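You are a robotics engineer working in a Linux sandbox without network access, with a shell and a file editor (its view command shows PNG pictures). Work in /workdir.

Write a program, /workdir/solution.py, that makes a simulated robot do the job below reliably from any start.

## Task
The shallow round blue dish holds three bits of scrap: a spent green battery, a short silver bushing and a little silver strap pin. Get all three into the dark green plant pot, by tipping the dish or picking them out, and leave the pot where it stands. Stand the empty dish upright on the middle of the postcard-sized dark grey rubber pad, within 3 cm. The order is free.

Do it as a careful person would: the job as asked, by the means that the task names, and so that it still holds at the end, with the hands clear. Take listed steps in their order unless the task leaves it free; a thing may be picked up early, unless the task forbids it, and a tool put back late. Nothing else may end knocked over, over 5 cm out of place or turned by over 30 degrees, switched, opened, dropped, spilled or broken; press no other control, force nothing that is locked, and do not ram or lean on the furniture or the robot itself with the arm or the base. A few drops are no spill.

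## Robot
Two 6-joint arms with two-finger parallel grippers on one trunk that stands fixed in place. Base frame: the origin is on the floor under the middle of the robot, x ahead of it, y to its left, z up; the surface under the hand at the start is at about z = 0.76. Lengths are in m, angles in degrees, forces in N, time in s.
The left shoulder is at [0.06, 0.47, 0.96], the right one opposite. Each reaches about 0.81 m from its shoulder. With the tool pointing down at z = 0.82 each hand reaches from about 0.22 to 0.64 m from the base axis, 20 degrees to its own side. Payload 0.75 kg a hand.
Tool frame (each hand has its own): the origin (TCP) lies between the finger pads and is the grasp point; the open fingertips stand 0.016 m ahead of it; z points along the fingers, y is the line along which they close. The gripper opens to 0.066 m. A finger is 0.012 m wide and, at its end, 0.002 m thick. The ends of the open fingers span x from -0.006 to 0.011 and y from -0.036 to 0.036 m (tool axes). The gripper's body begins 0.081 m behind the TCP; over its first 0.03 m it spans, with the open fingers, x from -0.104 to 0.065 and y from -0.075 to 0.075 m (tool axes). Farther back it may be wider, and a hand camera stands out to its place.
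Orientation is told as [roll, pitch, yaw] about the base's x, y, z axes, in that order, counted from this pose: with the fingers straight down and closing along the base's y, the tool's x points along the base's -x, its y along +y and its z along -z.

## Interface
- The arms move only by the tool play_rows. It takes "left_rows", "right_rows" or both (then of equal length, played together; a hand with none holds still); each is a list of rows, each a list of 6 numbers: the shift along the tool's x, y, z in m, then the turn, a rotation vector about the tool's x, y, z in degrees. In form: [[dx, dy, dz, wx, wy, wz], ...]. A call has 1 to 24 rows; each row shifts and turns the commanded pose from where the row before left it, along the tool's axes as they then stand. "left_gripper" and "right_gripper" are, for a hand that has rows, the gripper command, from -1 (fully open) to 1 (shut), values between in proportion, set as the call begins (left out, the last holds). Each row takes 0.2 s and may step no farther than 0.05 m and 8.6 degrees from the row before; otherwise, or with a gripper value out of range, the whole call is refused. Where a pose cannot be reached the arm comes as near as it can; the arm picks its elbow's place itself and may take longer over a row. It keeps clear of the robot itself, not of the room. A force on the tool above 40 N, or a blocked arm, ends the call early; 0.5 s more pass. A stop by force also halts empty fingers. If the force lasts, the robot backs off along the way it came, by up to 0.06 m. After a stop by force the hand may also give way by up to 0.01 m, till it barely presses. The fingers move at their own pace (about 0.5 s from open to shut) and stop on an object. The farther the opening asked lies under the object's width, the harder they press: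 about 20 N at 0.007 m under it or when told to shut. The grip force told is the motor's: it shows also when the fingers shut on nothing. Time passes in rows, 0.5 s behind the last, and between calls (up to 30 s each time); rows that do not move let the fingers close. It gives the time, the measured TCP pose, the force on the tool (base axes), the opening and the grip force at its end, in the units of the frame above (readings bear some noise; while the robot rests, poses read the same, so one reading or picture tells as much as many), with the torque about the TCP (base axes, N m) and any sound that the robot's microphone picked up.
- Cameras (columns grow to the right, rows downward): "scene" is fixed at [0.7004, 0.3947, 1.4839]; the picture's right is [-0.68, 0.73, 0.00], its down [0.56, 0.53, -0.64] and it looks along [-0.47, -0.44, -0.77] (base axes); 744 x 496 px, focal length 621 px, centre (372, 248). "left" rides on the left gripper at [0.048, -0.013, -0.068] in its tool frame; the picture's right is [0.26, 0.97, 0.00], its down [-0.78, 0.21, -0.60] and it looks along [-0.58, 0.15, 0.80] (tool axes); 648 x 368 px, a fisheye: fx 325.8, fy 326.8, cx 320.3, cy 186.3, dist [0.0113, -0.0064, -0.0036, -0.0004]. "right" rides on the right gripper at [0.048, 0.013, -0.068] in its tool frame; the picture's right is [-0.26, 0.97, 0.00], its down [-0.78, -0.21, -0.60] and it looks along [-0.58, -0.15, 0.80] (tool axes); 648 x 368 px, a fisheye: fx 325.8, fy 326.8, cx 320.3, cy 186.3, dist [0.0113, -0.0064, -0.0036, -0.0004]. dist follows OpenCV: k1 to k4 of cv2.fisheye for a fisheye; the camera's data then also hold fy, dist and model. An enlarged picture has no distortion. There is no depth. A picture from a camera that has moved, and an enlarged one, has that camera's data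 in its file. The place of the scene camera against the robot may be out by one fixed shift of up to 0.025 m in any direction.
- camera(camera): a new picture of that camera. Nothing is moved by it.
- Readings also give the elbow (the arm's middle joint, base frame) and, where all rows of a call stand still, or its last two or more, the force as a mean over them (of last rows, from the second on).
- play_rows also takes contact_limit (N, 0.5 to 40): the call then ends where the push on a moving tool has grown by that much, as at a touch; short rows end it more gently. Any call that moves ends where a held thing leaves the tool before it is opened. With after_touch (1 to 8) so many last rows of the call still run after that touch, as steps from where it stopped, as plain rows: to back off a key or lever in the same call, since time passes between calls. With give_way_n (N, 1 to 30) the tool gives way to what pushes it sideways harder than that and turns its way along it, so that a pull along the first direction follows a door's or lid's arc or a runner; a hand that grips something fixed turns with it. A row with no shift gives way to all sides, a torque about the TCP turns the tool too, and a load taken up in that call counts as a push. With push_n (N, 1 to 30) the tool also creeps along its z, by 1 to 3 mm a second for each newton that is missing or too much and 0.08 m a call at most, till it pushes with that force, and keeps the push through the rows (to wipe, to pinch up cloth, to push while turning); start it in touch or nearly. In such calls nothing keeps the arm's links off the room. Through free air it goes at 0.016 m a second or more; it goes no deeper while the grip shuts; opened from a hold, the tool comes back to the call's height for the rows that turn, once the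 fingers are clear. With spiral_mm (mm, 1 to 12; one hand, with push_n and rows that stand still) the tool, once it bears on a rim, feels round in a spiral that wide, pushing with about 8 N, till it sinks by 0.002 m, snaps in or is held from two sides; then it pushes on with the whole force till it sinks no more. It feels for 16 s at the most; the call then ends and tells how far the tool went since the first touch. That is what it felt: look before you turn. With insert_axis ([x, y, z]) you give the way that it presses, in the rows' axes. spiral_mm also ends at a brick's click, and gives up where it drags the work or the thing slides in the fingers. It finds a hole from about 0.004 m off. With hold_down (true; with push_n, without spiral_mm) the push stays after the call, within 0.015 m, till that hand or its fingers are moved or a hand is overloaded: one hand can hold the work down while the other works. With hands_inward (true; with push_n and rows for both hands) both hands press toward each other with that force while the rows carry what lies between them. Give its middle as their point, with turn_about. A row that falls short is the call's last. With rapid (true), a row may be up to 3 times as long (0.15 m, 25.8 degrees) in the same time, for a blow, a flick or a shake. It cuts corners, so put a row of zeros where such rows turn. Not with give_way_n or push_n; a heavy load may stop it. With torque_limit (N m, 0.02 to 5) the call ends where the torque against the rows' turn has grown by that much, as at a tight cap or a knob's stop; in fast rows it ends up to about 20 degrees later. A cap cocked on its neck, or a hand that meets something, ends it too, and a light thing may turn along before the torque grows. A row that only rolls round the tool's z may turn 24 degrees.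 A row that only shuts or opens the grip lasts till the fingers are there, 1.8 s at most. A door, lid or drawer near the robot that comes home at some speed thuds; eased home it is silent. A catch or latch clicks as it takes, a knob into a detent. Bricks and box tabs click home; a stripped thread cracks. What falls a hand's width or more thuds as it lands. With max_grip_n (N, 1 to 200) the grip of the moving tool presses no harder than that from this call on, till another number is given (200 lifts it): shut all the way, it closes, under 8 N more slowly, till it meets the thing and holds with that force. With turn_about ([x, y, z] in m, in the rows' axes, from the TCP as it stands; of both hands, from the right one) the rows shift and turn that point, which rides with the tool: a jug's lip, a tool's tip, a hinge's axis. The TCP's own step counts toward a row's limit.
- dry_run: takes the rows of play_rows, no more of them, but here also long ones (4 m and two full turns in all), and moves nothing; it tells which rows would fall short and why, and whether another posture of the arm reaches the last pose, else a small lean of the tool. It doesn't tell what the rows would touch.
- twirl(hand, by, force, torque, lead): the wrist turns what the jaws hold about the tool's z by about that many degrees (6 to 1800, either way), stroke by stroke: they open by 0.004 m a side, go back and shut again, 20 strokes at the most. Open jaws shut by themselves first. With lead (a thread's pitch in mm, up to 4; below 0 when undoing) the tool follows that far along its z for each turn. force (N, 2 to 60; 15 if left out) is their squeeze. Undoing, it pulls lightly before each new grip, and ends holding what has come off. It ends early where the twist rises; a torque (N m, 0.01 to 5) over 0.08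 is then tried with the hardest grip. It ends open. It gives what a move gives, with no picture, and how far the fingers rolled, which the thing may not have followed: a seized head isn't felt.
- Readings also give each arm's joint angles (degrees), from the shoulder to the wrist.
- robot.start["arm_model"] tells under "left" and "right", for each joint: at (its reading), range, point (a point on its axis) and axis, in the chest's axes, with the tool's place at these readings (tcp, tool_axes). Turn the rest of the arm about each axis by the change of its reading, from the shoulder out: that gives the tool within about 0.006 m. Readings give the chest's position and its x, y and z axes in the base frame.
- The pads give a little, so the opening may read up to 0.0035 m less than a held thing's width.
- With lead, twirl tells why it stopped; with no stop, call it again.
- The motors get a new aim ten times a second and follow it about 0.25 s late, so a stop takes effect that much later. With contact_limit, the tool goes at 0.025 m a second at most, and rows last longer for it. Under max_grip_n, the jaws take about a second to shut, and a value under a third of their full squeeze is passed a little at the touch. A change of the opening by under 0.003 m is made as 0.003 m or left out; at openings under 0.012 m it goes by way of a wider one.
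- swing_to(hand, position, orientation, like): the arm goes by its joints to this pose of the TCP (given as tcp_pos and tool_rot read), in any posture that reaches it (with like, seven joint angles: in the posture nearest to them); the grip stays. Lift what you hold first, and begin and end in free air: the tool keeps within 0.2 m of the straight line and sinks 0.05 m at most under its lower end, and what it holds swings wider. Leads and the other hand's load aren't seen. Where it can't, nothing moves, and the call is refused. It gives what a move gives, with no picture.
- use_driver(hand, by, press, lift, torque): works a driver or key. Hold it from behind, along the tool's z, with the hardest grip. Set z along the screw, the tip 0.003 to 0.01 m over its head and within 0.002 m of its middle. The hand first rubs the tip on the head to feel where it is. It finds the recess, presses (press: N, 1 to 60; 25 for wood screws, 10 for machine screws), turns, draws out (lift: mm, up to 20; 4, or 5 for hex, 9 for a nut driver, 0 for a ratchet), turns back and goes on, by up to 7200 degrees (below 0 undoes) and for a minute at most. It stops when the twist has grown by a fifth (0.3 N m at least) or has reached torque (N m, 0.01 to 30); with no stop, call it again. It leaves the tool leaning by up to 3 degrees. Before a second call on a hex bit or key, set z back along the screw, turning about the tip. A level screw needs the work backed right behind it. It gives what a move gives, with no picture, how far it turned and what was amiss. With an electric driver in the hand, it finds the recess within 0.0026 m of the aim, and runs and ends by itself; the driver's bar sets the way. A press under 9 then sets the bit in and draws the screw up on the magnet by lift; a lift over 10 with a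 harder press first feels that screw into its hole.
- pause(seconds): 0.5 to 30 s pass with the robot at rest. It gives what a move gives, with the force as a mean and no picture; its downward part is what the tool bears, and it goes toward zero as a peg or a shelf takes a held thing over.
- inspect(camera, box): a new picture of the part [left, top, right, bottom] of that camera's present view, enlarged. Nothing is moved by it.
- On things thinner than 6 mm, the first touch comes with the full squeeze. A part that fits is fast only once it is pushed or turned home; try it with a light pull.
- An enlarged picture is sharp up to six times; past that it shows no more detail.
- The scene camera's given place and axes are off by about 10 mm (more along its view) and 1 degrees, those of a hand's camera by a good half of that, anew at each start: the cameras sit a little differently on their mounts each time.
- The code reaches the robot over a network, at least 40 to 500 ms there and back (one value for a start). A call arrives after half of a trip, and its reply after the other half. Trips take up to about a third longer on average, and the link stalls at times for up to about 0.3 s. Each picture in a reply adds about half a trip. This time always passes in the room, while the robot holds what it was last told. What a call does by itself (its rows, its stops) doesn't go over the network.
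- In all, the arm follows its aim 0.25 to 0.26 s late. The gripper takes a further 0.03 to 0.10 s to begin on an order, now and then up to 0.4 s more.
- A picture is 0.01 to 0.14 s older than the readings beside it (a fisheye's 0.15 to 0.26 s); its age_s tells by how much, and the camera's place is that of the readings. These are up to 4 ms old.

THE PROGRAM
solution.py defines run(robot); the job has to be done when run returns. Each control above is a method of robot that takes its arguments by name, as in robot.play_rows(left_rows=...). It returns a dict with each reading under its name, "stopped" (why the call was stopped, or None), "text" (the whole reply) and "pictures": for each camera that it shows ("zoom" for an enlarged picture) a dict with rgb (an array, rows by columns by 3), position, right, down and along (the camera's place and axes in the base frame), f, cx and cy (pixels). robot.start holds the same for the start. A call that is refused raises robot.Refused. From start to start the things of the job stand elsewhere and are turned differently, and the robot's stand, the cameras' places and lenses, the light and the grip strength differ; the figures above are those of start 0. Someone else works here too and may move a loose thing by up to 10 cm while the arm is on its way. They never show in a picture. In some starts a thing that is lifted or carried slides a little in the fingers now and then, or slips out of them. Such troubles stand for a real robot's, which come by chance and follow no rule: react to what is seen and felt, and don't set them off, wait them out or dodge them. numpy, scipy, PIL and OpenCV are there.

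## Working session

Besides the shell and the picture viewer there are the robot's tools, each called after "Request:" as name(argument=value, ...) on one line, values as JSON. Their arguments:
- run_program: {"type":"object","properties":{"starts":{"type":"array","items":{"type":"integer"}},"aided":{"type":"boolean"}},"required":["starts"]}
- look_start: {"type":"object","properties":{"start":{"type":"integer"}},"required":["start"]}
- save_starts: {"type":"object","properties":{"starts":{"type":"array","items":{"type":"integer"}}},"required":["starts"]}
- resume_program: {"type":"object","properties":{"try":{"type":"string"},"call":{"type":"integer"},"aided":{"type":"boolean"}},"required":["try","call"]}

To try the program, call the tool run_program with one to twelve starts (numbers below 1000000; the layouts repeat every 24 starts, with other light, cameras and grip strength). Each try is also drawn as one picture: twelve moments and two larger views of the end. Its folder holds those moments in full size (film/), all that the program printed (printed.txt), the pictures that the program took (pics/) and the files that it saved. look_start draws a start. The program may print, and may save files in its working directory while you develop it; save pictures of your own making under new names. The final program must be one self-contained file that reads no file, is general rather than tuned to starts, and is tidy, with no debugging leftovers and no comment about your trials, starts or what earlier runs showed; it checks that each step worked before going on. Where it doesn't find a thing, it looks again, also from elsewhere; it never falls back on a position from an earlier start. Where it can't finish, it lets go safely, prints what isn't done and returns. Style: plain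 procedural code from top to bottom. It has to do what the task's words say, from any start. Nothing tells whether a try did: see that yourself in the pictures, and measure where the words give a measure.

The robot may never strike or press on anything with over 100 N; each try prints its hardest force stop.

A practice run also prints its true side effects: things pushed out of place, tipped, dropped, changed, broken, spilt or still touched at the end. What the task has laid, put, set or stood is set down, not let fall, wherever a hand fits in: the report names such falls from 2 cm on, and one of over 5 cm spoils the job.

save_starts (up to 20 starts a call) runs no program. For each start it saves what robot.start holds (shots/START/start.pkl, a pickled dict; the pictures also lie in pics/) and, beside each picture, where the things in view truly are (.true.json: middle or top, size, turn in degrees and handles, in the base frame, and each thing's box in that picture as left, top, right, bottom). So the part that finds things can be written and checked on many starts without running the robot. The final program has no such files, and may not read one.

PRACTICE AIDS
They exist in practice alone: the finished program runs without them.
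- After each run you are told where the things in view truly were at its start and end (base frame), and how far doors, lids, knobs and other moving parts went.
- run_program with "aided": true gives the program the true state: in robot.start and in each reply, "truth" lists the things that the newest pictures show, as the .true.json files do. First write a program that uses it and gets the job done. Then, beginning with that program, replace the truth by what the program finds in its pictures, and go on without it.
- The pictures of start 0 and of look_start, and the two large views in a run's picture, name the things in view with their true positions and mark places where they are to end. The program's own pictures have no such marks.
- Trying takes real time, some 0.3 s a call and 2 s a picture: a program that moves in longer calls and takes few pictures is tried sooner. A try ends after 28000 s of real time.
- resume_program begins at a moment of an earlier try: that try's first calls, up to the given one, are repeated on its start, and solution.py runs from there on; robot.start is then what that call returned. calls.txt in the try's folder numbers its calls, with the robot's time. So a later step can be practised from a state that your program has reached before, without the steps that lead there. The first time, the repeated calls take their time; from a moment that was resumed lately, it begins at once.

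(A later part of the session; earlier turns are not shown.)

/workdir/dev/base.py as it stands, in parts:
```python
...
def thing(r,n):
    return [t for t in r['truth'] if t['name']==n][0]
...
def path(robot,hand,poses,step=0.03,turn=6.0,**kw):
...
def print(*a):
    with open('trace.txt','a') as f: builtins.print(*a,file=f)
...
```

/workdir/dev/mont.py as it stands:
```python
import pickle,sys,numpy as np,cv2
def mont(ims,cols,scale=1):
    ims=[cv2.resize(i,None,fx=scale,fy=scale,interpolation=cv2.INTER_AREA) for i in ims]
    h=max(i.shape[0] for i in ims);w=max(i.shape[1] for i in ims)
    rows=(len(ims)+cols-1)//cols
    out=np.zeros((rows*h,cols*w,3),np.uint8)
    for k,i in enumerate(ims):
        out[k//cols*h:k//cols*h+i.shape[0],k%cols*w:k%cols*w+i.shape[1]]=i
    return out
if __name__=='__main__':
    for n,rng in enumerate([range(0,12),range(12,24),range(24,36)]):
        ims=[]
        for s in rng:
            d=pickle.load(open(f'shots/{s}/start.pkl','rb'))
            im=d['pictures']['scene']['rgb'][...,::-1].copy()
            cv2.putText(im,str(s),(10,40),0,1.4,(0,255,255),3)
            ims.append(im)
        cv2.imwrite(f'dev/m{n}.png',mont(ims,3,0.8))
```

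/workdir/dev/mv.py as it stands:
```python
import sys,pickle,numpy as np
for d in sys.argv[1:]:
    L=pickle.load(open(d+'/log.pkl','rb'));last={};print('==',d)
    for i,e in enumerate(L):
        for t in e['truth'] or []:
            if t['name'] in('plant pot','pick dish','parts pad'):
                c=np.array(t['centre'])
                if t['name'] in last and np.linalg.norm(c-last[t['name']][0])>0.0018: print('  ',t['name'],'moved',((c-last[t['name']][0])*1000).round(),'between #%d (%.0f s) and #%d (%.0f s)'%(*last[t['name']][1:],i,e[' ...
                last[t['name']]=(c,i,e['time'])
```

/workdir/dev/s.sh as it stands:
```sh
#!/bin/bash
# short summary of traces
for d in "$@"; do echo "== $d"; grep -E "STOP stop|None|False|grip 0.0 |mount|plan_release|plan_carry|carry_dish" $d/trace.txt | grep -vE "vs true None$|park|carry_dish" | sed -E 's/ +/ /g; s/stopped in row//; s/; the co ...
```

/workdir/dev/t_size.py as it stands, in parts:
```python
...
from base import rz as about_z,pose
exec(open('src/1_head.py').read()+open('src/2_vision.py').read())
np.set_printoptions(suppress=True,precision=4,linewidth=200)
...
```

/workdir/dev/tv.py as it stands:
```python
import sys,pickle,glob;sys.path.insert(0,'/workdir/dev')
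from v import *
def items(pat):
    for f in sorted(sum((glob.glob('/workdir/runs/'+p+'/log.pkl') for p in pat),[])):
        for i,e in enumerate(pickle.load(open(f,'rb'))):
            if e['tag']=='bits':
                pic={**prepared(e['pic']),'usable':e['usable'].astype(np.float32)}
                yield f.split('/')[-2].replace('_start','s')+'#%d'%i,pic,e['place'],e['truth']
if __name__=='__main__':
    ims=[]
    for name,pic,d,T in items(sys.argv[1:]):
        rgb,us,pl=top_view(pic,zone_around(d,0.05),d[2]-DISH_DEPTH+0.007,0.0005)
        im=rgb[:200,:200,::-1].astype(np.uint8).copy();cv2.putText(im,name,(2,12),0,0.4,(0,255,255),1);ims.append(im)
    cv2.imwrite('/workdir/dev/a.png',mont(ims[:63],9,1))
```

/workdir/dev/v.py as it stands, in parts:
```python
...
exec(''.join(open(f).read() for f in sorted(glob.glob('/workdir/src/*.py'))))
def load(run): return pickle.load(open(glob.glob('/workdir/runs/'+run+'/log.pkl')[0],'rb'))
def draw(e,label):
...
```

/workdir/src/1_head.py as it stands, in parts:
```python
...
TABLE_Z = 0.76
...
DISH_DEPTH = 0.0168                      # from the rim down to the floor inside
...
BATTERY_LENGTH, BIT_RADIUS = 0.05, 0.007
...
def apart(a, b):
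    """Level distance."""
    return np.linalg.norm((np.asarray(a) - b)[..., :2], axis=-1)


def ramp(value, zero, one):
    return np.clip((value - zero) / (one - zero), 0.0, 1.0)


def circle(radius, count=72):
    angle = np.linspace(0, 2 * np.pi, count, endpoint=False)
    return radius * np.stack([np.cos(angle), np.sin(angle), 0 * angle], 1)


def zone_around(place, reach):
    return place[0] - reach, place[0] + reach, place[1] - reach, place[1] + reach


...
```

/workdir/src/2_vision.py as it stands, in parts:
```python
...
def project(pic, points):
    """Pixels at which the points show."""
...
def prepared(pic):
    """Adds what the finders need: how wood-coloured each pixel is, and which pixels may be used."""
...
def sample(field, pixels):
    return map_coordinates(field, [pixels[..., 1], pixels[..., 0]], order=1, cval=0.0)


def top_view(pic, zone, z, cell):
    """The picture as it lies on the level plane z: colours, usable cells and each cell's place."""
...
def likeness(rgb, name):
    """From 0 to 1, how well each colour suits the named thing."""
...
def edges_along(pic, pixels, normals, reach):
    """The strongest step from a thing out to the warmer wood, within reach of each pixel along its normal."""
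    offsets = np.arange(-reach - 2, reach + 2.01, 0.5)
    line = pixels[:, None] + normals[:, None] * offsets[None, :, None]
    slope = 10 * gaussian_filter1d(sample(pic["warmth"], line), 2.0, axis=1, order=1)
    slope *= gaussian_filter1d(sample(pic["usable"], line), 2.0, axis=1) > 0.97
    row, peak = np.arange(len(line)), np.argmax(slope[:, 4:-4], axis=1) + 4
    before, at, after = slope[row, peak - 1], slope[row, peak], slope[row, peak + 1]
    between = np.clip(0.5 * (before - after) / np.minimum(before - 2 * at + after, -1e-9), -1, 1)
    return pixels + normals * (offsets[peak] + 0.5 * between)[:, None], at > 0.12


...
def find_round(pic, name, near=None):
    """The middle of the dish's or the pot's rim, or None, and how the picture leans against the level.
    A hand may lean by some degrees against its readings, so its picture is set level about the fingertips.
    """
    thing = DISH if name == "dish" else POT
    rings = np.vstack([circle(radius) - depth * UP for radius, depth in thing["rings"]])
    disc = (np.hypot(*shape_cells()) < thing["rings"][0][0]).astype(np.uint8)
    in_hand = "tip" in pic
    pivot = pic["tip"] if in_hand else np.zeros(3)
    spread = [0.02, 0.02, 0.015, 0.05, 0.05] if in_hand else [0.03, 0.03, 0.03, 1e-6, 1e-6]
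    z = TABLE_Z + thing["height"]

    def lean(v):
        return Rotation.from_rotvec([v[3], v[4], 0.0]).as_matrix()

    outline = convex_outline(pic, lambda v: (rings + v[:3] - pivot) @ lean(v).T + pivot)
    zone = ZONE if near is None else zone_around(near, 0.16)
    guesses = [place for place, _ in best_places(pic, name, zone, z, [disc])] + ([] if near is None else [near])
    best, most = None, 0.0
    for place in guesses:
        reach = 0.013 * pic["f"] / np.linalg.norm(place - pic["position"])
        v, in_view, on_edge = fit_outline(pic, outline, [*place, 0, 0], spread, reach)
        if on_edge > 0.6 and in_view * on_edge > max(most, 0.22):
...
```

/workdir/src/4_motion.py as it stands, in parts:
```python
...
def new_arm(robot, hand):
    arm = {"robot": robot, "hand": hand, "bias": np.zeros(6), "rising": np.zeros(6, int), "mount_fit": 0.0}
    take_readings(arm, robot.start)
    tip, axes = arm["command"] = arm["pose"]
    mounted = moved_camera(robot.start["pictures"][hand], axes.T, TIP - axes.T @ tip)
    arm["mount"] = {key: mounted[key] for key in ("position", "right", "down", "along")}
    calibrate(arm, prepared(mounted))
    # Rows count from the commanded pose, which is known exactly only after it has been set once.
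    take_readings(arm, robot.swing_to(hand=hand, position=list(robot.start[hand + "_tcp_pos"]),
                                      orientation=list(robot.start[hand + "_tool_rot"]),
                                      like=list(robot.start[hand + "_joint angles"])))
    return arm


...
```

```bash
cd /workdir; dev/s.sh runs/011*; python dev/mv.py runs/011*; grep -n "plan_carry" runs/011_start4/trace.txt | head -2; awk '/plan_carry/{f=1} f' runs/011_start4/trace.txt | grep -vE "^ *[0-9.]+ +go" | cut -c1-200 | head -90
```

```text
== runs/011_start1
 0.0 mount [-0.2 2.3 -2.5] (1.0, 0.84)| 1.1 mount [-6.9 1.6 3.9] (1.0, 0.95)| 23.3 mount [-0.1 0. 0.1] (1.0, 0.89)| 26.3 mount [-0. -0. -0.] (1.0, 1.0)| 49.8 grip 0.0 -> 0.0131 drift [ 1. -0.6 -0.8]| 49.8 plan_release -> (0.58, 0.01, 35)| 97.4 grip 0.0 -> 0.0087 drift [0.1 0.1 0. ]| 97.4 plan_release -> (0.62, 0.01, 35)| 148.1 grip 0.0 -> 0.0104 drift [ 0.3 -0.3 -0.3]| 148.1 plan_release -> (0.58, 0.01, 35)| 193.6 plan_carry -> 0.15| 216.2 grip 0.0 -> 0.0046 drift [ 1.1 -0.8 0.6]|
== runs/011_start11
 0.0 mount [ 6.4 -2.6 4.8] (1.0, 0.94)| 1.3 mount [-1.6 3.6 -3.9] (1.0, 0.92)| 20.8 mount [ 0.1 0. -0.2] (1.0, 0.69)| 40.0 grip 0.0 -> 0.013 drift [ 1.8 -1.5 -0.2]| 40.0 plan_release -> (0.65, 0.01, 35)| 62.4 mount [ 8.4 2.8 -15.7] (1.0, 0.5)| 77.3 grip 0.0 -> 0.0086 drift [-0.2 0. -0.2]| 77.3 plan_release -> (0.66, 0.01, 35)| 99.5 mount [ 9.7 3.3 -18.1] (1.0, 0.5)| 117.8 grip 0.0 -> 0.0101 drift [-0.1 0.1 -0.7]| 117.8 plan_release -> (0.82, 0.01, 35)| 144.7 mount [ 9.7 3.3 -18.2] (1.0, 0.5)| 164.5 mount [ 7.9 2.7 -14.9] (1.0, 0.52)| 164.5 plan_carry -> 0.12| 181.2 grip 0.0 -> 0.0031 drift [ 1. -1.5 1.1]|
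== runs/011_start2
 0.0 mount [-7.3 -1.8 6.7] (1.0, 0.75)| 1.1 mount [ 1.6 3. -3.9] (1.0, 0.84)| 21.0 mount [-7.3 -1.7 6.6] (1.0, 0.81)| 34.1 grip 0.0 -> 0.013 drift [-1. -1. -0.7]| 34.1 plan_release -> (0.49, 0.01, 30)| 54.4 mount [ 7.3 3.5 -19.1] (1.0, 0.52)| 67.8 grip 0.0 -> 0.0084 drift [-0.3 0. -0.5]| 67.8 plan_release -> (0.58, 0.01, 30)| 89.3 mount [ 7.6 3.5 -19.8] (1.0, 0.53)| 107.5 grip 0.0 -> 0.0105 drift [ 0.6 -0.8 -0.3]| 107.5 plan_release -> (0.72, 0.01, 30)| 133.6 mount [ 0. -0.1 0.1] (1.0, 0.78)| 156.4 mount [-0.1 -0.1 0.2] (1.0, 0.77)| 156.4 plan_carry -> 0.12| 177.5 grip 0.0 -> 0.0035 drift [ 0.8 -1.8 1. ]|
== runs/011_start3
 0.0 mount [-4. -0.4 -4.5] (1.0, 0.98)| 1.0 mount [-4.2 -4.8 7.1] (1.0, 0.95)| 35.3 grip 0.0 -> 0.013 drift [ 0.4 0.2 -0.7]| 35.3 plan_release -> (0.59, 0.01, 35)| 79.6 grip 0.0 -> 0.0083 drift [-0.6 0.6 -1.7]| 79.6 plan_release -> (0.62, 0.01, 35)| 119.9 grip 0.0 -> 0.0104 drift [ 0. 0.1 -0.1]| 119.9 plan_release -> (0.83, 0.01, 35)| 170.5 plan_carry -> 0.13| 191.1 grip 0.0 -> 0.0032 drift [ 0.9 -1.1 0.8]|
== runs/011_start4
 0.0 mount [-7.9 2.1 2.6] (1.0, 0.81)| 0.9 mount [-0.1 2.1 0.7] (1.0, 0.47)| 20.7 mount [-0. 0. -0.] (1.0, 0.59)| 22.6 mount [ 8.2 4.9 -22.4] (1.0, 0.55)| 35.1 grip 0.0 -> 0.013 drift [-0.2 0.1 -0.5]| 35.1 plan_release -> (0.57, 0.01, 35)| 56.4 mount [ 3.6 2.4 -11.4] (1.0, 0.62)| 75.1 grip 0.0 -> 0.0103 drift [-0. 0.4 -0.7]| 75.1 plan_release -> (0.77, 0.01, 35)| 101.4 mount [ 6.4 3.7 -17.2] (1.0, 0.55)| 126.5 grip 0.0 -> 0.0084 drift [-0.3 0.5 -1. ]| 126.5 plan_release -> (0.57, 0.01, 35)| 147.0 mount [-0. 0. 0.] (1.0, 0.89)| 169.7 mount [ 7.9 4.6 -21.4] (1.0, 0.53)| 169.7 plan_carry -> 0.12| 185.6 grip 0.0 -> 0.0035 drift [ 1.1 -1.3 1.2]| 221.9 mount [ 0.1 -0.1 -0.3] (1.0, 1.0)| 223.8 plan_carry -> 0.13| 239.2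 home_in -> None| 260.4 plan_carry -> 0.13| 275.6 home_in -> None| 296.7 plan_carry -> 0.13| 312.1 home_in -> None| 332.7 plan_carry -> 0.13| 353.8 grip 0.0 -> 0.003 drift [ 0.1 -1.2 0.6]|
== runs/011_start6
 0.0 mount [-3.8 2.3 5.7] (1.0, 0.84)| 1.0 mount [2.2 5.7 3.1] (1.0, 0.91)| 22.6 mount [ 0.1 0. -0.2] (1.0, 0.58)| 24.9 mount [0. 0. 0.1] (1.0, 0.84)| 38.4 grip 0.0 -> 0.013 drift [-1. -0.4 -0.6]| 38.4 plan_release -> (0.7, 0.01, 40)| 63.4 mount [ 0. 0. -0.] (1.0, 0.8)| 86.3 grip 0.0 -> 0.0063 drift [-0. 0.2 -0. ]| 86.3 plan_release -> (0.82, 0.01, 45)| 112.0 mount [-0. 0. -0.1] (1.0, 1.0)| 129.3 grip 0.0 -> 0.0103 drift [-0.4 -0.2 -0.3]| 129.3 plan_release -> (0.99, 0.01, 45)| 179.4 plan_carry -> 0.15| 197.6 grip 0.0 -> 0.0043 drift [ 1.1 -1. 0.8]|
== runs/011_start8
 0.0 mount [-3. -0.5 3.6] (1.0, 0.75)| 1.1 mount [-4.2 0.1 0.4] (1.0, 0.88)| 23.0 mount [-3. -0.4 3.6] (1.0, 1.0)| 38.1 grip 0.0 -> 0.0131 drift [ 0. -1.3 -0.5]| 38.1 plan_release -> (1.02, 0.01, 50)| 84.2 grip 0.0 -> 0.0101 drift [-0. 0.4 -0.7]| 84.2 plan_release -> (1.21, 0.01, 50)| 140.1 grip 0.0 -> 0.0086 drift [-0.5 0.2 -0.7]| 140.1 plan_release -> (1.08, 0.01, 50)| 186.8 plan_carry -> 0.13| 205.5 grip 0.0 -> 0.004 drift [ 0.5 -1.1 1.2]|
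== runs/011_start9
 0.0 mount [-0.4 3.8 3.5] (1.0, 0.88)| 1.3 mount [-3.7 -1.5 -4.8] (1.0, 1.0)| 22.6 mount [ 0. -0. -0.1] (1.0, 0.77)| 26.0 mount [-0. 0. -0.] (1.0, 1.0)| 41.8 grip 0.0 -> 0.0131 drift [-0.7 -0.3 -0.8]| 41.8 plan_release -> (0.96, 0.01, 50)| 94.1 grip 0.0 -> 0.0 drift [ 0.4 -0.3 -1.3]| 94.1 pick_from_dish -> False| 123.4 grip 0.0 -> 0.0087 drift [-0.2 0.3 0.3]| 123.4 plan_release -> (1.02, 0.01, 50)| 170.3 grip 0.0 -> 0.0106 drift [ 0.1 -0.5 -0.9]| 170.3 plan_release -> (1.21, 0.01, 50)| 226.3 plan_carry -> 0.21| 246.1 grip 0.0 -> 0.0044 drift [ 0.7 -1.9 0.9]|
== runs/011_start1
   plant pot moved [ 0. -2.  0.] between #10 (63 s) and #11 (65 s) released
   pick dish moved [-201. -145.    2.] between #35 (212 s) and #36 (241 s) scene dish
== runs/011_start11
   plant pot moved [ 0. -3.  0.] between #11 (53 s) and #12 (55 s) released
   pick dish moved [-117.   30.    2.] between #36 (177 s) and #37 (201 s) scene dish
== runs/011_start2
   pick dish moved [-4.  1.  0.] between #22 (103 s) and #23 (119 s) hand pot
   pick dish moved [-154.  -14.    2.] between #33 (174 s) and #34 (201 s) scene dish
== runs/011_start3
   plant pot moved [ 0. -3.  0.] between #10 (48 s) and #11 (50 s) released
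   pick dish moved [-185.    7.    2.] between #35 (187 s) and #36 (212 s) scene dish
== runs/011_start4
   pick dish moved [-148.    4.    2.] between #35 (182 s) and #36 (209 s) scene dish
== runs/011_start6
   plant pot moved [ 2. -5.  0.] between #10 (52 s) and #11 (54 s) released
   pick dish moved [-178.  -14.    2.] between #36 (194 s) and #37 (219 s) scene dish
== runs/011_start8
   pick dish moved [ 5. -1.  0.] between #5 (34 s) and #6 (46 s) hand pot
   pick dish moved [-147. -137.    2.] between #33 (201 s) and #34 (232 s) scene dish
== runs/011_start9
   plant pot moved [ 1. -3.  0.] between #10 (57 s) and #11 (59 s) released
   pick dish moved [ 0. -3.  0.] between #21 (119 s) and #22 (131 s) hand pot
   pick dish moved [-155.  -81.    2.] between #40 (241 s) and #41 (271 s) scene dish
131: 169.7 plan_carry -> 0.12
164: 223.8 plan_carry -> 0.13
 169.7 plan_carry -> 0.12
 172.3   grip 0.026 -> 0.0259 drift [ 0.  -0.1 -4.2]
 180.1 see#34 hand dish [0.4533 0.0326 0.7844] lean [-0.3  0.2] (0.48, 1.0) vs true [3. 2. 0.]
 181.8 see#35 hand dish [0.4535 0.0317 0.7836] lean [-1. -0.] (0.46, 1.0) vs true [ 4.  1. -0.]
 181.8 home_in -> [0.4535 0.0317 0.7836]
 185.6   grip 0.0 -> 0.0035 drift [ 1.1 -1.3  1.2]
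 198.9   grip 0.023 -> 0.0227 drift [-0.2 -0.6  0.3]
 201.7 carry_dish -> None
 209.4 park -> None
 209.4 park -> None
 209.4 see#36 scene dish [0.2569 0.0046 0.7835] lean [-0.  0.] (1.0, 0.68) vs true [-45. -30.  -4.]
 209.4 see#36 scene pot [ 0.3422 -0.1353  0.845 ] lean [-0.  0.] (1.0, 1.0) vs true [-23. -16.   0.]
 209.4 find_pad -> [0.2818 0.0177 0.762 ]
 212.1   grip 0.066 -> 0.0656 drift [0.4 1.3 1.4]
 221.9 mount [ 0.1 -0.1 -0.3] (1.0, 1.0)
 221.9 see#37 hand dish [0.2979 0.0316 0.7845] lean [-0.5  0.1] (0.94, 0.95) vs true [-4. -3. -2.]
 221.9 see#38 scene dish [0.2569 0.0047 0.7835] lean [-0.  0.] (1.0, 0.67) vs true [-45. -30.  -4.]
 221.9 see#38 scene pot [ 0.3422 -0.1353  0.845 ] lean [-0.  0.] (1.0, 1.0) vs true [-23. -16.   0.]
 223.8 see#39 hand dish [0.298  0.0299 0.7853] lean [-0.2 -0.2] (1.0, 0.93) vs true [-4. -5. -2.]
 223.8 see#40 scene dish [0.257  0.0046 0.7835] lean [-0.  0.] (1.0, 0.68) vs true [-45. -30.  -4.]
 223.8 see#40 scene pot [ 0.3422 -0.1353  0.845 ] lean [-0.  0.] (1.0, 1.0) vs true [-23. -16.   0.]
 223.8 plan_carry -> 0.13
 226.5   grip 0.026 -> 0.0254 drift [0.1 0.5 0.3]
 239.2 see#41 hand dish None lean [0. 0.] (0.57, 0.5) vs true None
 239.2 home_in -> None
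 239.2 carry_dish -> None
 247.0 park -> None
 247.0 park -> None
 247.0 see#42 scene dish [0.2569 0.0047 0.7835] lean [-0.  0.] (1.0, 0.67) vs true [-45. -30.  -4.]
 247.0 see#42 scene pot [ 0.3422 -0.1354  0.845 ] lean [-0.  0.] (1.0, 1.0) vs true [-23. -16.   0.]
 247.0 find_pad -> [0.2818 0.0177 0.762 ]
 250.5   grip 0.066 -> 0.0656 drift [0.3 0.3 0.4]
 260.4 see#43 hand dish [0.298  0.0296 0.785 ] lean [-0.1 -0.2] (1.0, 0.93) vs true [-4. -5. -2.]
 260.4 see#44 scene dish [0.2571 0.0046 0.7835] lean [-0.  0.] (1.0, 0.68) vs true [-45. -30.  -4.]
 260.4 see#44 scene pot [ 0.3422 -0.1353  0.845 ] lean [-0.  0.] (1.0, 1.0) vs true [-23. -16.   0.]
 260.4 plan_carry -> 0.13
 262.7   grip 0.026 -> 0.0254 drift [-0.1  0.5 -1. ]
 275.6 see#45 hand dish None lean [0. 0.] (0.58, 0.5) vs true None
 275.6 home_in -> None
 275.6 carry_dish -> None
 283.3 park -> None
 283.3 park -> None
 283.3 see#46 scene dish [0.257  0.0046 0.7835] lean [-0.  0.] (1.0, 0.68) vs true [-45. -30.  -4.]
 283.3 see#46 scene pot [ 0.3422 -0.1353  0.845 ] lean [-0.  0.] (1.0, 1.0) vs true [-23. -16.   0.]
 283.3 find_pad -> [0.2818 0.0177 0.762 ]
 286.9   grip 0.066 -> 0.0656 drift [0.3 0.2 0.4]
 296.7 see#47 hand dish [0.2978 0.0297 0.7852] lean [ 0.  -0.2] (1.0, 0.93) vs true [-4. -5. -2.]
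 296.7 see#48 scene dish [0.2571 0.0047 0.7835] lean [-0.  0.] (1.0, 0.68) vs true [-45. -30.  -4.]
 296.7 see#48 scene pot [ 0.3422 -0.1353  0.845 ] lean [-0.  0.] (1.0, 1.0) vs true [-23. -16.   0.]
 296.7 plan_carry -> 0.13
 299.4   grip 0.026 -> 0.0254 drift [-0.3  0.4 -1. ]
 312.1 see#49 hand dish None lean [0. 0.] (0.58, 0.5) vs true None
 312.1 home_in -> None
 312.1 carry_dish -> None
 319.9 park -> None
 319.9 park -> None
 319.9 see#50 scene dish [0.257  0.0047 0.7835] lean [-0.  0.] (1.0, 0.68) vs true [-45. -30.  -4.]
 319.9 see#50 scene pot [ 0.3422 -0.1353  0.845 ] lean [-0.  0.] (1.0, 1.0) vs true [-23. -16.   0.]
 319.9 find_pad -> [0.2818 0.0177 0.762 ]
 322.9   grip 0.066 -> 0.0656 drift [0.4 0.1 0.6]
 332.7 see#51 hand dish [0.2981 0.0296 0.7853] lean [-0.1 -0.2] (1.0, 0.94) vs true [-4. -5. -2.]
 332.7 see#52 scene dish [0.257  0.0046 0.7835] lean [-0.  0.] (1.0, 0.68) vs true [-45. -30.  -4.]
 332.7 see#52 scene pot [ 0.3422 -0.1353  0.845 ] lean [-0.  0.] (1.0, 1.0) vs true [-23. -16.   0.]
 332.7 plan_carry -> 0.13
 335.4   grip 0.026 -> 0.0254 drift [-0.3  0.6 -1.2]
 348.3 see#53 hand dish [0.3058 0.0357 0.7859] lean [-0.3 -0.1] (0.53, 1.0) vs true [ 4.  1. -1.]
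 350.1 see#54 hand dish [0.3061 0.0355 0.7856] lean [-0.5 -0.2] (0.47, 1.0) vs true [ 4.  1. -1.]
 350.1 home_in -> [0.3061 0.0355 0.7856]
 353.8   grip 0.0 -> 0.003 drift [ 0.1 -1.2  0.6]
 363.5   grip 0.023 -> 0.0232 drift [-0.5  0.6 -0.1]
 366.3 carry_dish -> None
 366.3 end
```

View /workdir/runs/011_start4/film.png

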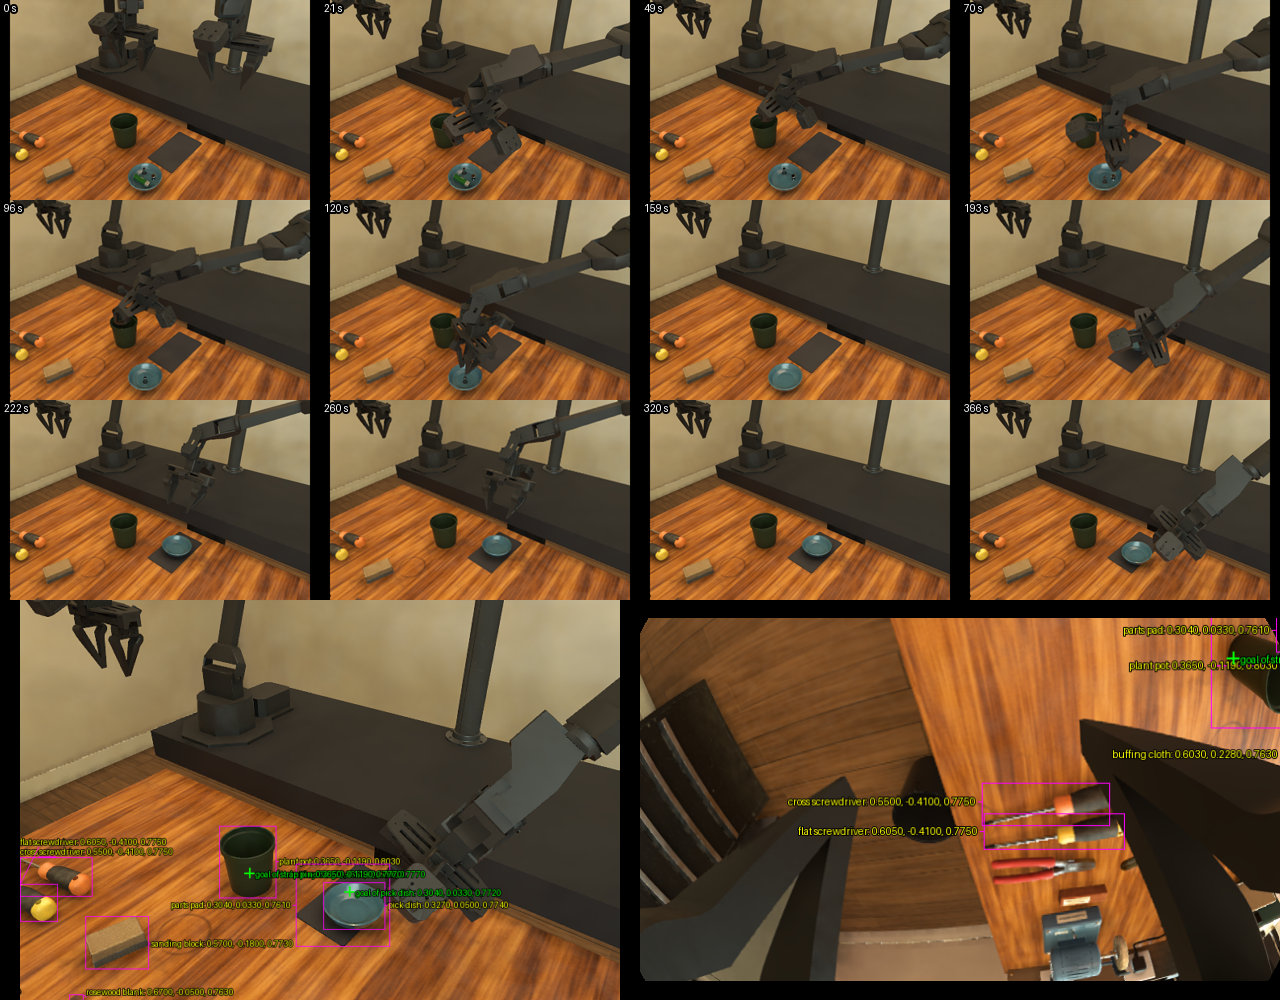

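```bash
cd /workdir; python - <<'E'
import sys;sys.path.insert(0,'dev')
from v import *
ims=[]
L=load('011_start4')
for i in (37,41,45,53): ims.append(draw(L[i],str(i)))
for run in ('011_start4','011_start9','011_start11','011_start3'):
    L=load(run); e=[e for e in L if e['tag']=='scene dish'][-1]; pic=e['pic']; u=project(pic,e['place']).astype(int)
    im=cv2.resize(pic['rgb'][u[1]-46:u[1]+46,u[0]-81:u[0]+81,::-1],None,fx=4,fy=4,interpolation=cv2.INTER_CUBIC)
    for p in project(pic,circle(0.045,36)+e['place']): cv2.circle(im,tuple(((p-u+[81.5,46.5])*4).astype(int)),1,(0,255,0),-1)
    ims.append(im)
cv2.imwrite('dev/a.png',mont(ims,2,0.9))
E
```

```text
(no output)
```

View /workdir/dev/a.png

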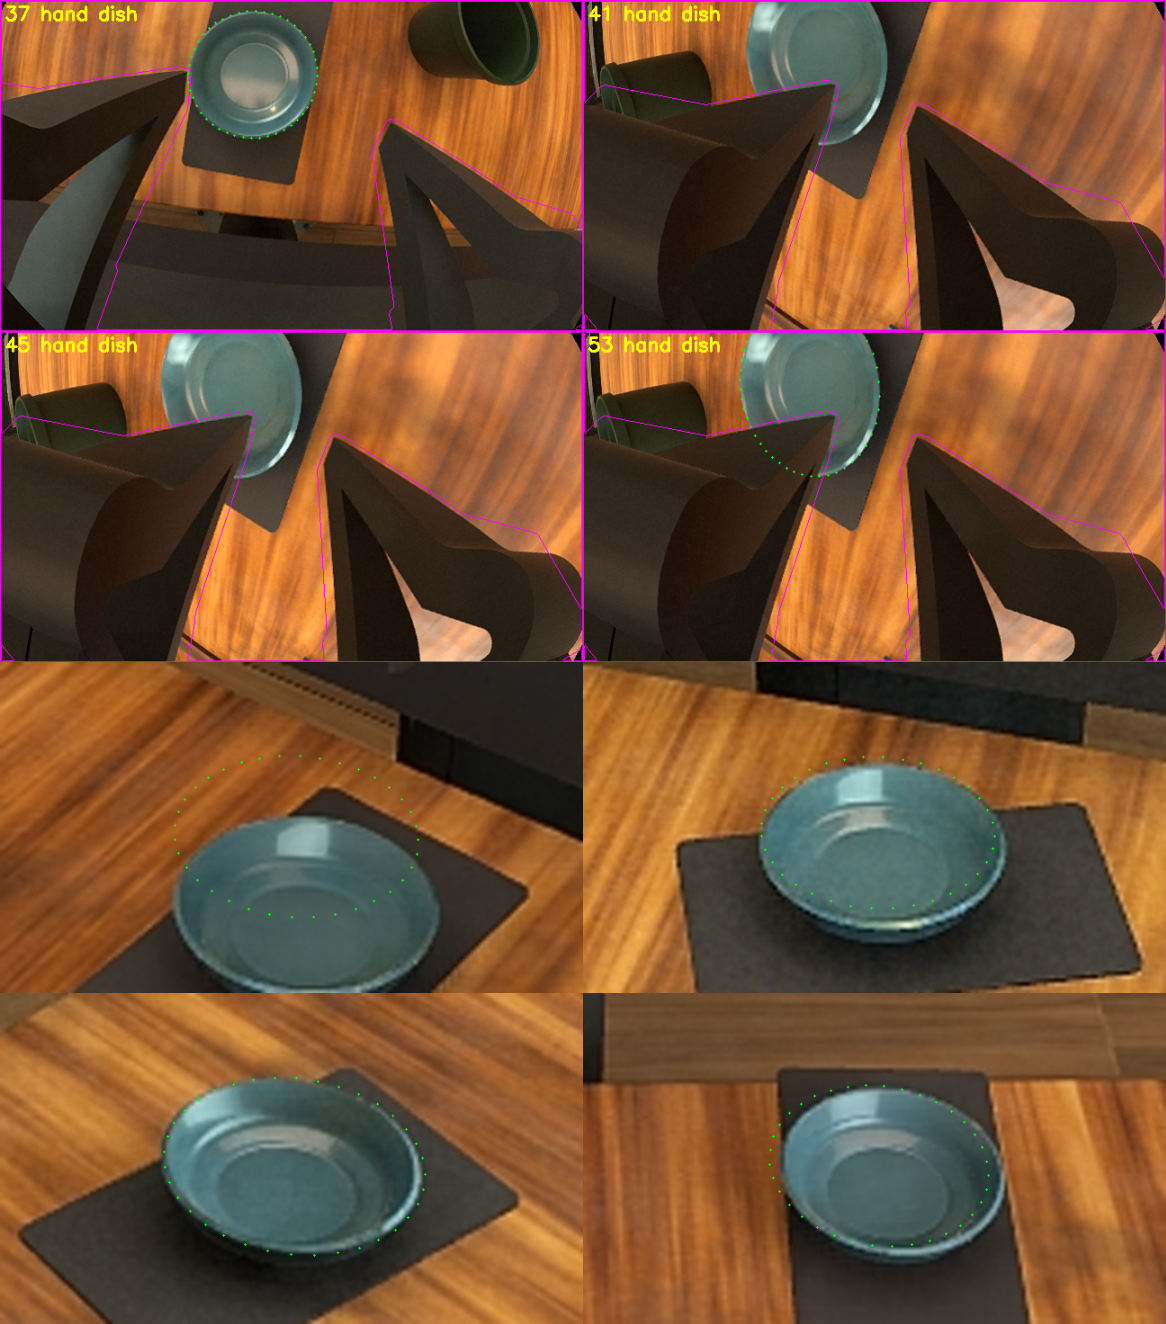

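```bash
cd /workdir; cp -r src dev/src_before_inside; python - <<'E'
import re
p='src/2_vision.py'; s=open(p).read()
s=s.replace('''    """The strongest step from a thing out to the warmer wood, within reach of each pixel along its normal."""''','''    """The strongest step from a thing out to something warmer, within reach of each pixel along its normal.

    Where the picture tells which pixels are the thing's own, steps that begin on them are preferred.
    """''')
s=s.replace('''    row, peak = np.arange(len(line)), np.argmax(slope[:, 4:-4], axis=1) + 4
''','''    favour = 0.1 + sample(pic["own"], line - 3 * normals[:, None]) if "own" in pic else 1.0
    crest = slope >= np.maximum(np.roll(slope, 1, 1), np.roll(slope, -1, 1))
    row, peak = np.arange(len(line)), np.argmax((slope * favour * (crest + 0.3))[:, 4:-4], axis=1) + 4
''')
s=s.replace('''    z = TABLE_Z + thing["height"]

    def lean''','''    z = TABLE_Z + thing["height"]
    if name == "dish":
        pic = {**pic, "own": likeness(pic["smooth"], name)}

    def lean''')
open(p,'w').write(s)
E
cat > dev/t_round.py <<'E'
import sys;sys.path.insert(0,'/workdir/dev')
from v import *
import time
_fo=fit_outline;F={}
def fit_outline(*a):
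    r=_fo(*a);F['f']=r[1:];return r
import v as V; V.fit_outline=fit_outline
tag=sys.argv[1].replace('_',' ');name=tag.split()[1]
rows=[]
for f in sorted(sum((glob.glob('/workdir/runs/'+p+'/log.pkl') for p in sys.argv[2:]),[])):
    L=pickle.load(open(f,'rb'))
    idx=[i for i,e in enumerate(L) if e['tag']==tag]
    for i in idx:
        e=L[i];pic={**prepared(e['pic']),'usable':e['usable'].astype(np.float32)}
        p,lean=find_round(pic,name,e['near']);old=e['place']
        d=None if p is None or old is None else (p-old)*1000
        if d is not None: rows.append([*d,F['f'][1]])
        if d is None and (p is None)!=(old is None) or d is not None and (np.abs(d).max()>1.5 or F['f'][1]<0.8): print(f.split('/')[-2],i,'old',old,'new-old',None if d is None else d.round(1),p is not None,np.round(F['f'],2))
r=np.array(rows);print(len(r),r.mean(0).round(2),r.std(0).round(2))
E
(python dev/t_round.py scene_dish '010*' '011*' > /tmp/a.txt &  python dev/t_round.py hand_dish '010*' '011*' > /tmp/b.txt; wait); cat /tmp/a.txt /tmp/b.txt
```

```text
010_start13 36 old [0.24626572 0.04147588 0.7835    ] new-old [ 0. -0.  0.] True [0.59 0.35]
010_start23 34 old [ 0.26881547 -0.03419548  0.7835    ] new-old [-0. -0.  0.] True [0.39 0.15]
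011_start1 36 old [0.2407415  0.00590646 0.7835    ] new-old [-0. -0.  0.] True [1.   0.28]
011_start4 36 old [0.25691923 0.00463207 0.7835    ] new-old [22.1 14.   0. ] True [1.   0.89]
011_start4 38 old [0.25693613 0.00465377 0.7835    ] new-old [22.2 14.   0. ] True [1.   0.88]
011_start4 40 old [0.25695272 0.00460103 0.7835    ] new-old [22.2 14.1  0. ] True [1.   0.88]
011_start4 42 old [0.25693081 0.00465052 0.7835    ] new-old [22.1 14.   0. ] True [1.   0.89]
011_start4 44 old [0.25710755 0.00459439 0.7835    ] new-old [22.  14.1  0. ] True [1.   0.87]
011_start4 46 old [0.2570357  0.00460368 0.7835    ] new-old [22.  14.1  0. ] True [1.   0.88]
011_start4 48 old [0.25705003 0.00465527 0.7835    ] new-old [22.1 14.   0. ] True [1.   0.88]
011_start4 50 old [0.25698412 0.00470312 0.7835    ] new-old [22.1 14.   0. ] True [1.   0.88]
011_start4 52 old [0.25701054 0.00462167 0.7835    ] new-old [22.1 14.1  0. ] True [1.   0.88]
011_start6 33 old [0.47438638 0.17773576 0.7835    ] new-old [0. 0. 0.] True [1.   0.75]
114 [1.75 1.11 0.   0.96] [5.96 3.78 0.   0.13]
011_start11 17 old [0.4478555  0.07475326 0.78674508] new-old [0.7 1.8 1.9] True [0.67 0.8 ]
011_start4 41 old None new-old None True [0.54 1.  ]
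011_start4 45 old None new-old None True [0.55 1.  ]
011_start4 49 old None new-old None True [0.55 1.  ]
189 [0.   0.01 0.01 1.  ] [0.05 0.13 0.14 0.02]
```

```bash
cd /workdir; cat > dev/mk_views.py <<'E'
import sys;sys.path.insert(0,'/workdir/dev')
from tv import *
out=[]
for name,pic,d,T in items(sys.argv[1:]):
    T={t['name']:t for t in T or []}
    tb=[]
    if 'pick dish' in T:
        D=np.array(T['pick dish']['centre'])
        for n in ("aa battery","tuner bushing","strap pin"):
            t=T.get(n)
            if t and apart(t['centre'],D)<0.045 and t['centre'][2]<0.8: tb.append((n,(np.array(t['centre'])-D)[:2],t))
    out.append((name,{k:v for k,v in pic.items() if k not in('smooth','warmth')},d,tb))
pickle.dump(out,open('/workdir/dev/views.pkl','wb'));print(len(out))
E
python dev/mk_views.py '008*' '009*' '010*' '011*'; python - <<'E'
import sys;sys.path.insert(0,'/workdir/dev')
from v import *
V=pickle.load(open('dev/views.pkl','rb'));ims=[]
for name,pic,d,tb in V:
    if not name.startswith('011') or len(tb)==3: continue
    pic={**prepared(pic),'usable':pic['usable']}
    rgb,us,pl=top_view(pic,zone_around(d,0.047),d[2]-DISH_DEPTH+0.007,0.0004)
    im=rgb[:235,:235,::-1].astype(np.uint8).copy();cv2.putText(im,name+' %.2f'%(pic['position'][2]-d[2]),(2,12),0,0.4,(0,255,255),1);ims.append(im)
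cv2.imwrite('/workdir/dev/a.png',mont(ims[:24],6,1))
E
```

```text
83
```

View /workdir/dev/a.png

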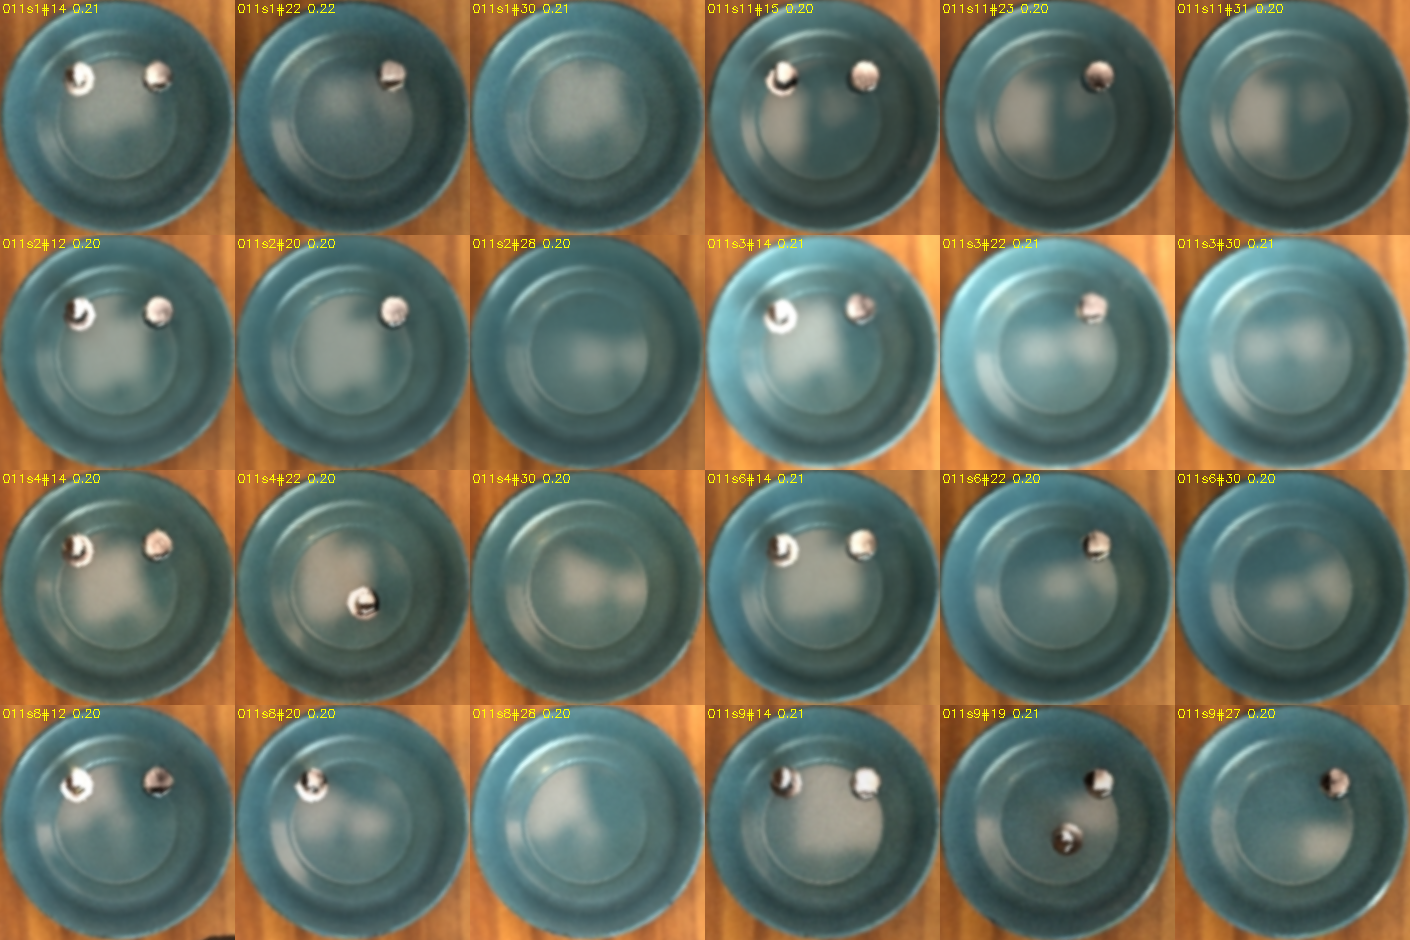

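```bash
cd /workdir; cat > src/3_bits.py <<'E'


def blob_of(weight, places):
    """The middle of the weighted cells, the level direction of their length, and their spread along and across it."""
    weight, places = weight[weight > 0], places[weight > 0]
    spread, directions = np.linalg.eigh(np.cov(places[:, :2].T, aweights=weight, bias=True))
    return weight @ places / weight.sum(), np.append(directions[:, 1], 0.0), np.sqrt(np.maximum(spread[::-1], 0))


def find_bits(pic, dish):
    """The bits in a picture from above the dish: where each lies on its floor, and half its length as a vector."""
    floor = dish[2] - DISH_DEPTH
    rgb, usable, places = top_view(pic, zone_around(dish, 0.05), floor + BIT_RADIUS, 0.0005)
    inside = usable & (apart(places, dish) < 0.039)
    # Chrome mirrors the room in small, hard patches, while the lamps' sheen on the glaze is broad and soft.
    glaze = cv2.medianBlur(rgb.astype(np.uint8), 41).astype(np.float32)
    level = rgb[inside].mean()
    unlike = ramp(np.abs(rgb - glaze).max(-1) / level, 0.1, 0.3)
    warm = ramp((2 * rgb[..., 0] - rgb[..., 1] - rgb[..., 2]) / rgb.sum(-1).clip(60), 0.0, 0.08)
    brightness = np.log(rgb.mean(-1) + 0.2 * level)
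    hard = ramp(np.abs(brightness - cv2.GaussianBlur(brightness, (0, 0), 3)), 0.03, 0.12)
    hard = cv2.morphologyEx(hard * inside, cv2.MORPH_CLOSE, cv2.getStructuringElement(cv2.MORPH_ELLIPSE, (11, 11)))
    return dict(rgb=rgb, unlike=unlike * inside, warm=warm * inside, hard=hard * inside, places=places, green=likeness(rgb, "battery") * inside)
E
python - <<'E'
import sys;sys.path.insert(0,'/workdir/dev')
from v import *
V=pickle.load(open('dev/views.pkl','rb'));ims=[]
for name,pic,d,tb in V[::2]:
    pic={**prepared(pic),'usable':pic['usable']}
    r=find_bits(pic,d)
    im=r['rgb'][10:190,10:190,::-1].astype(np.uint8).copy();cv2.putText(im,name,(2,12),0,0.4,(0,255,255),1)
    ims+=[im,(np.dstack([r['unlike'],r['hard'],r['warm']])[10:190,10:190]*255).astype(np.uint8)]
cv2.imwrite('/workdir/dev/a.png',mont(ims[:80],10,0.85))
E
```

```text
(no output)
```

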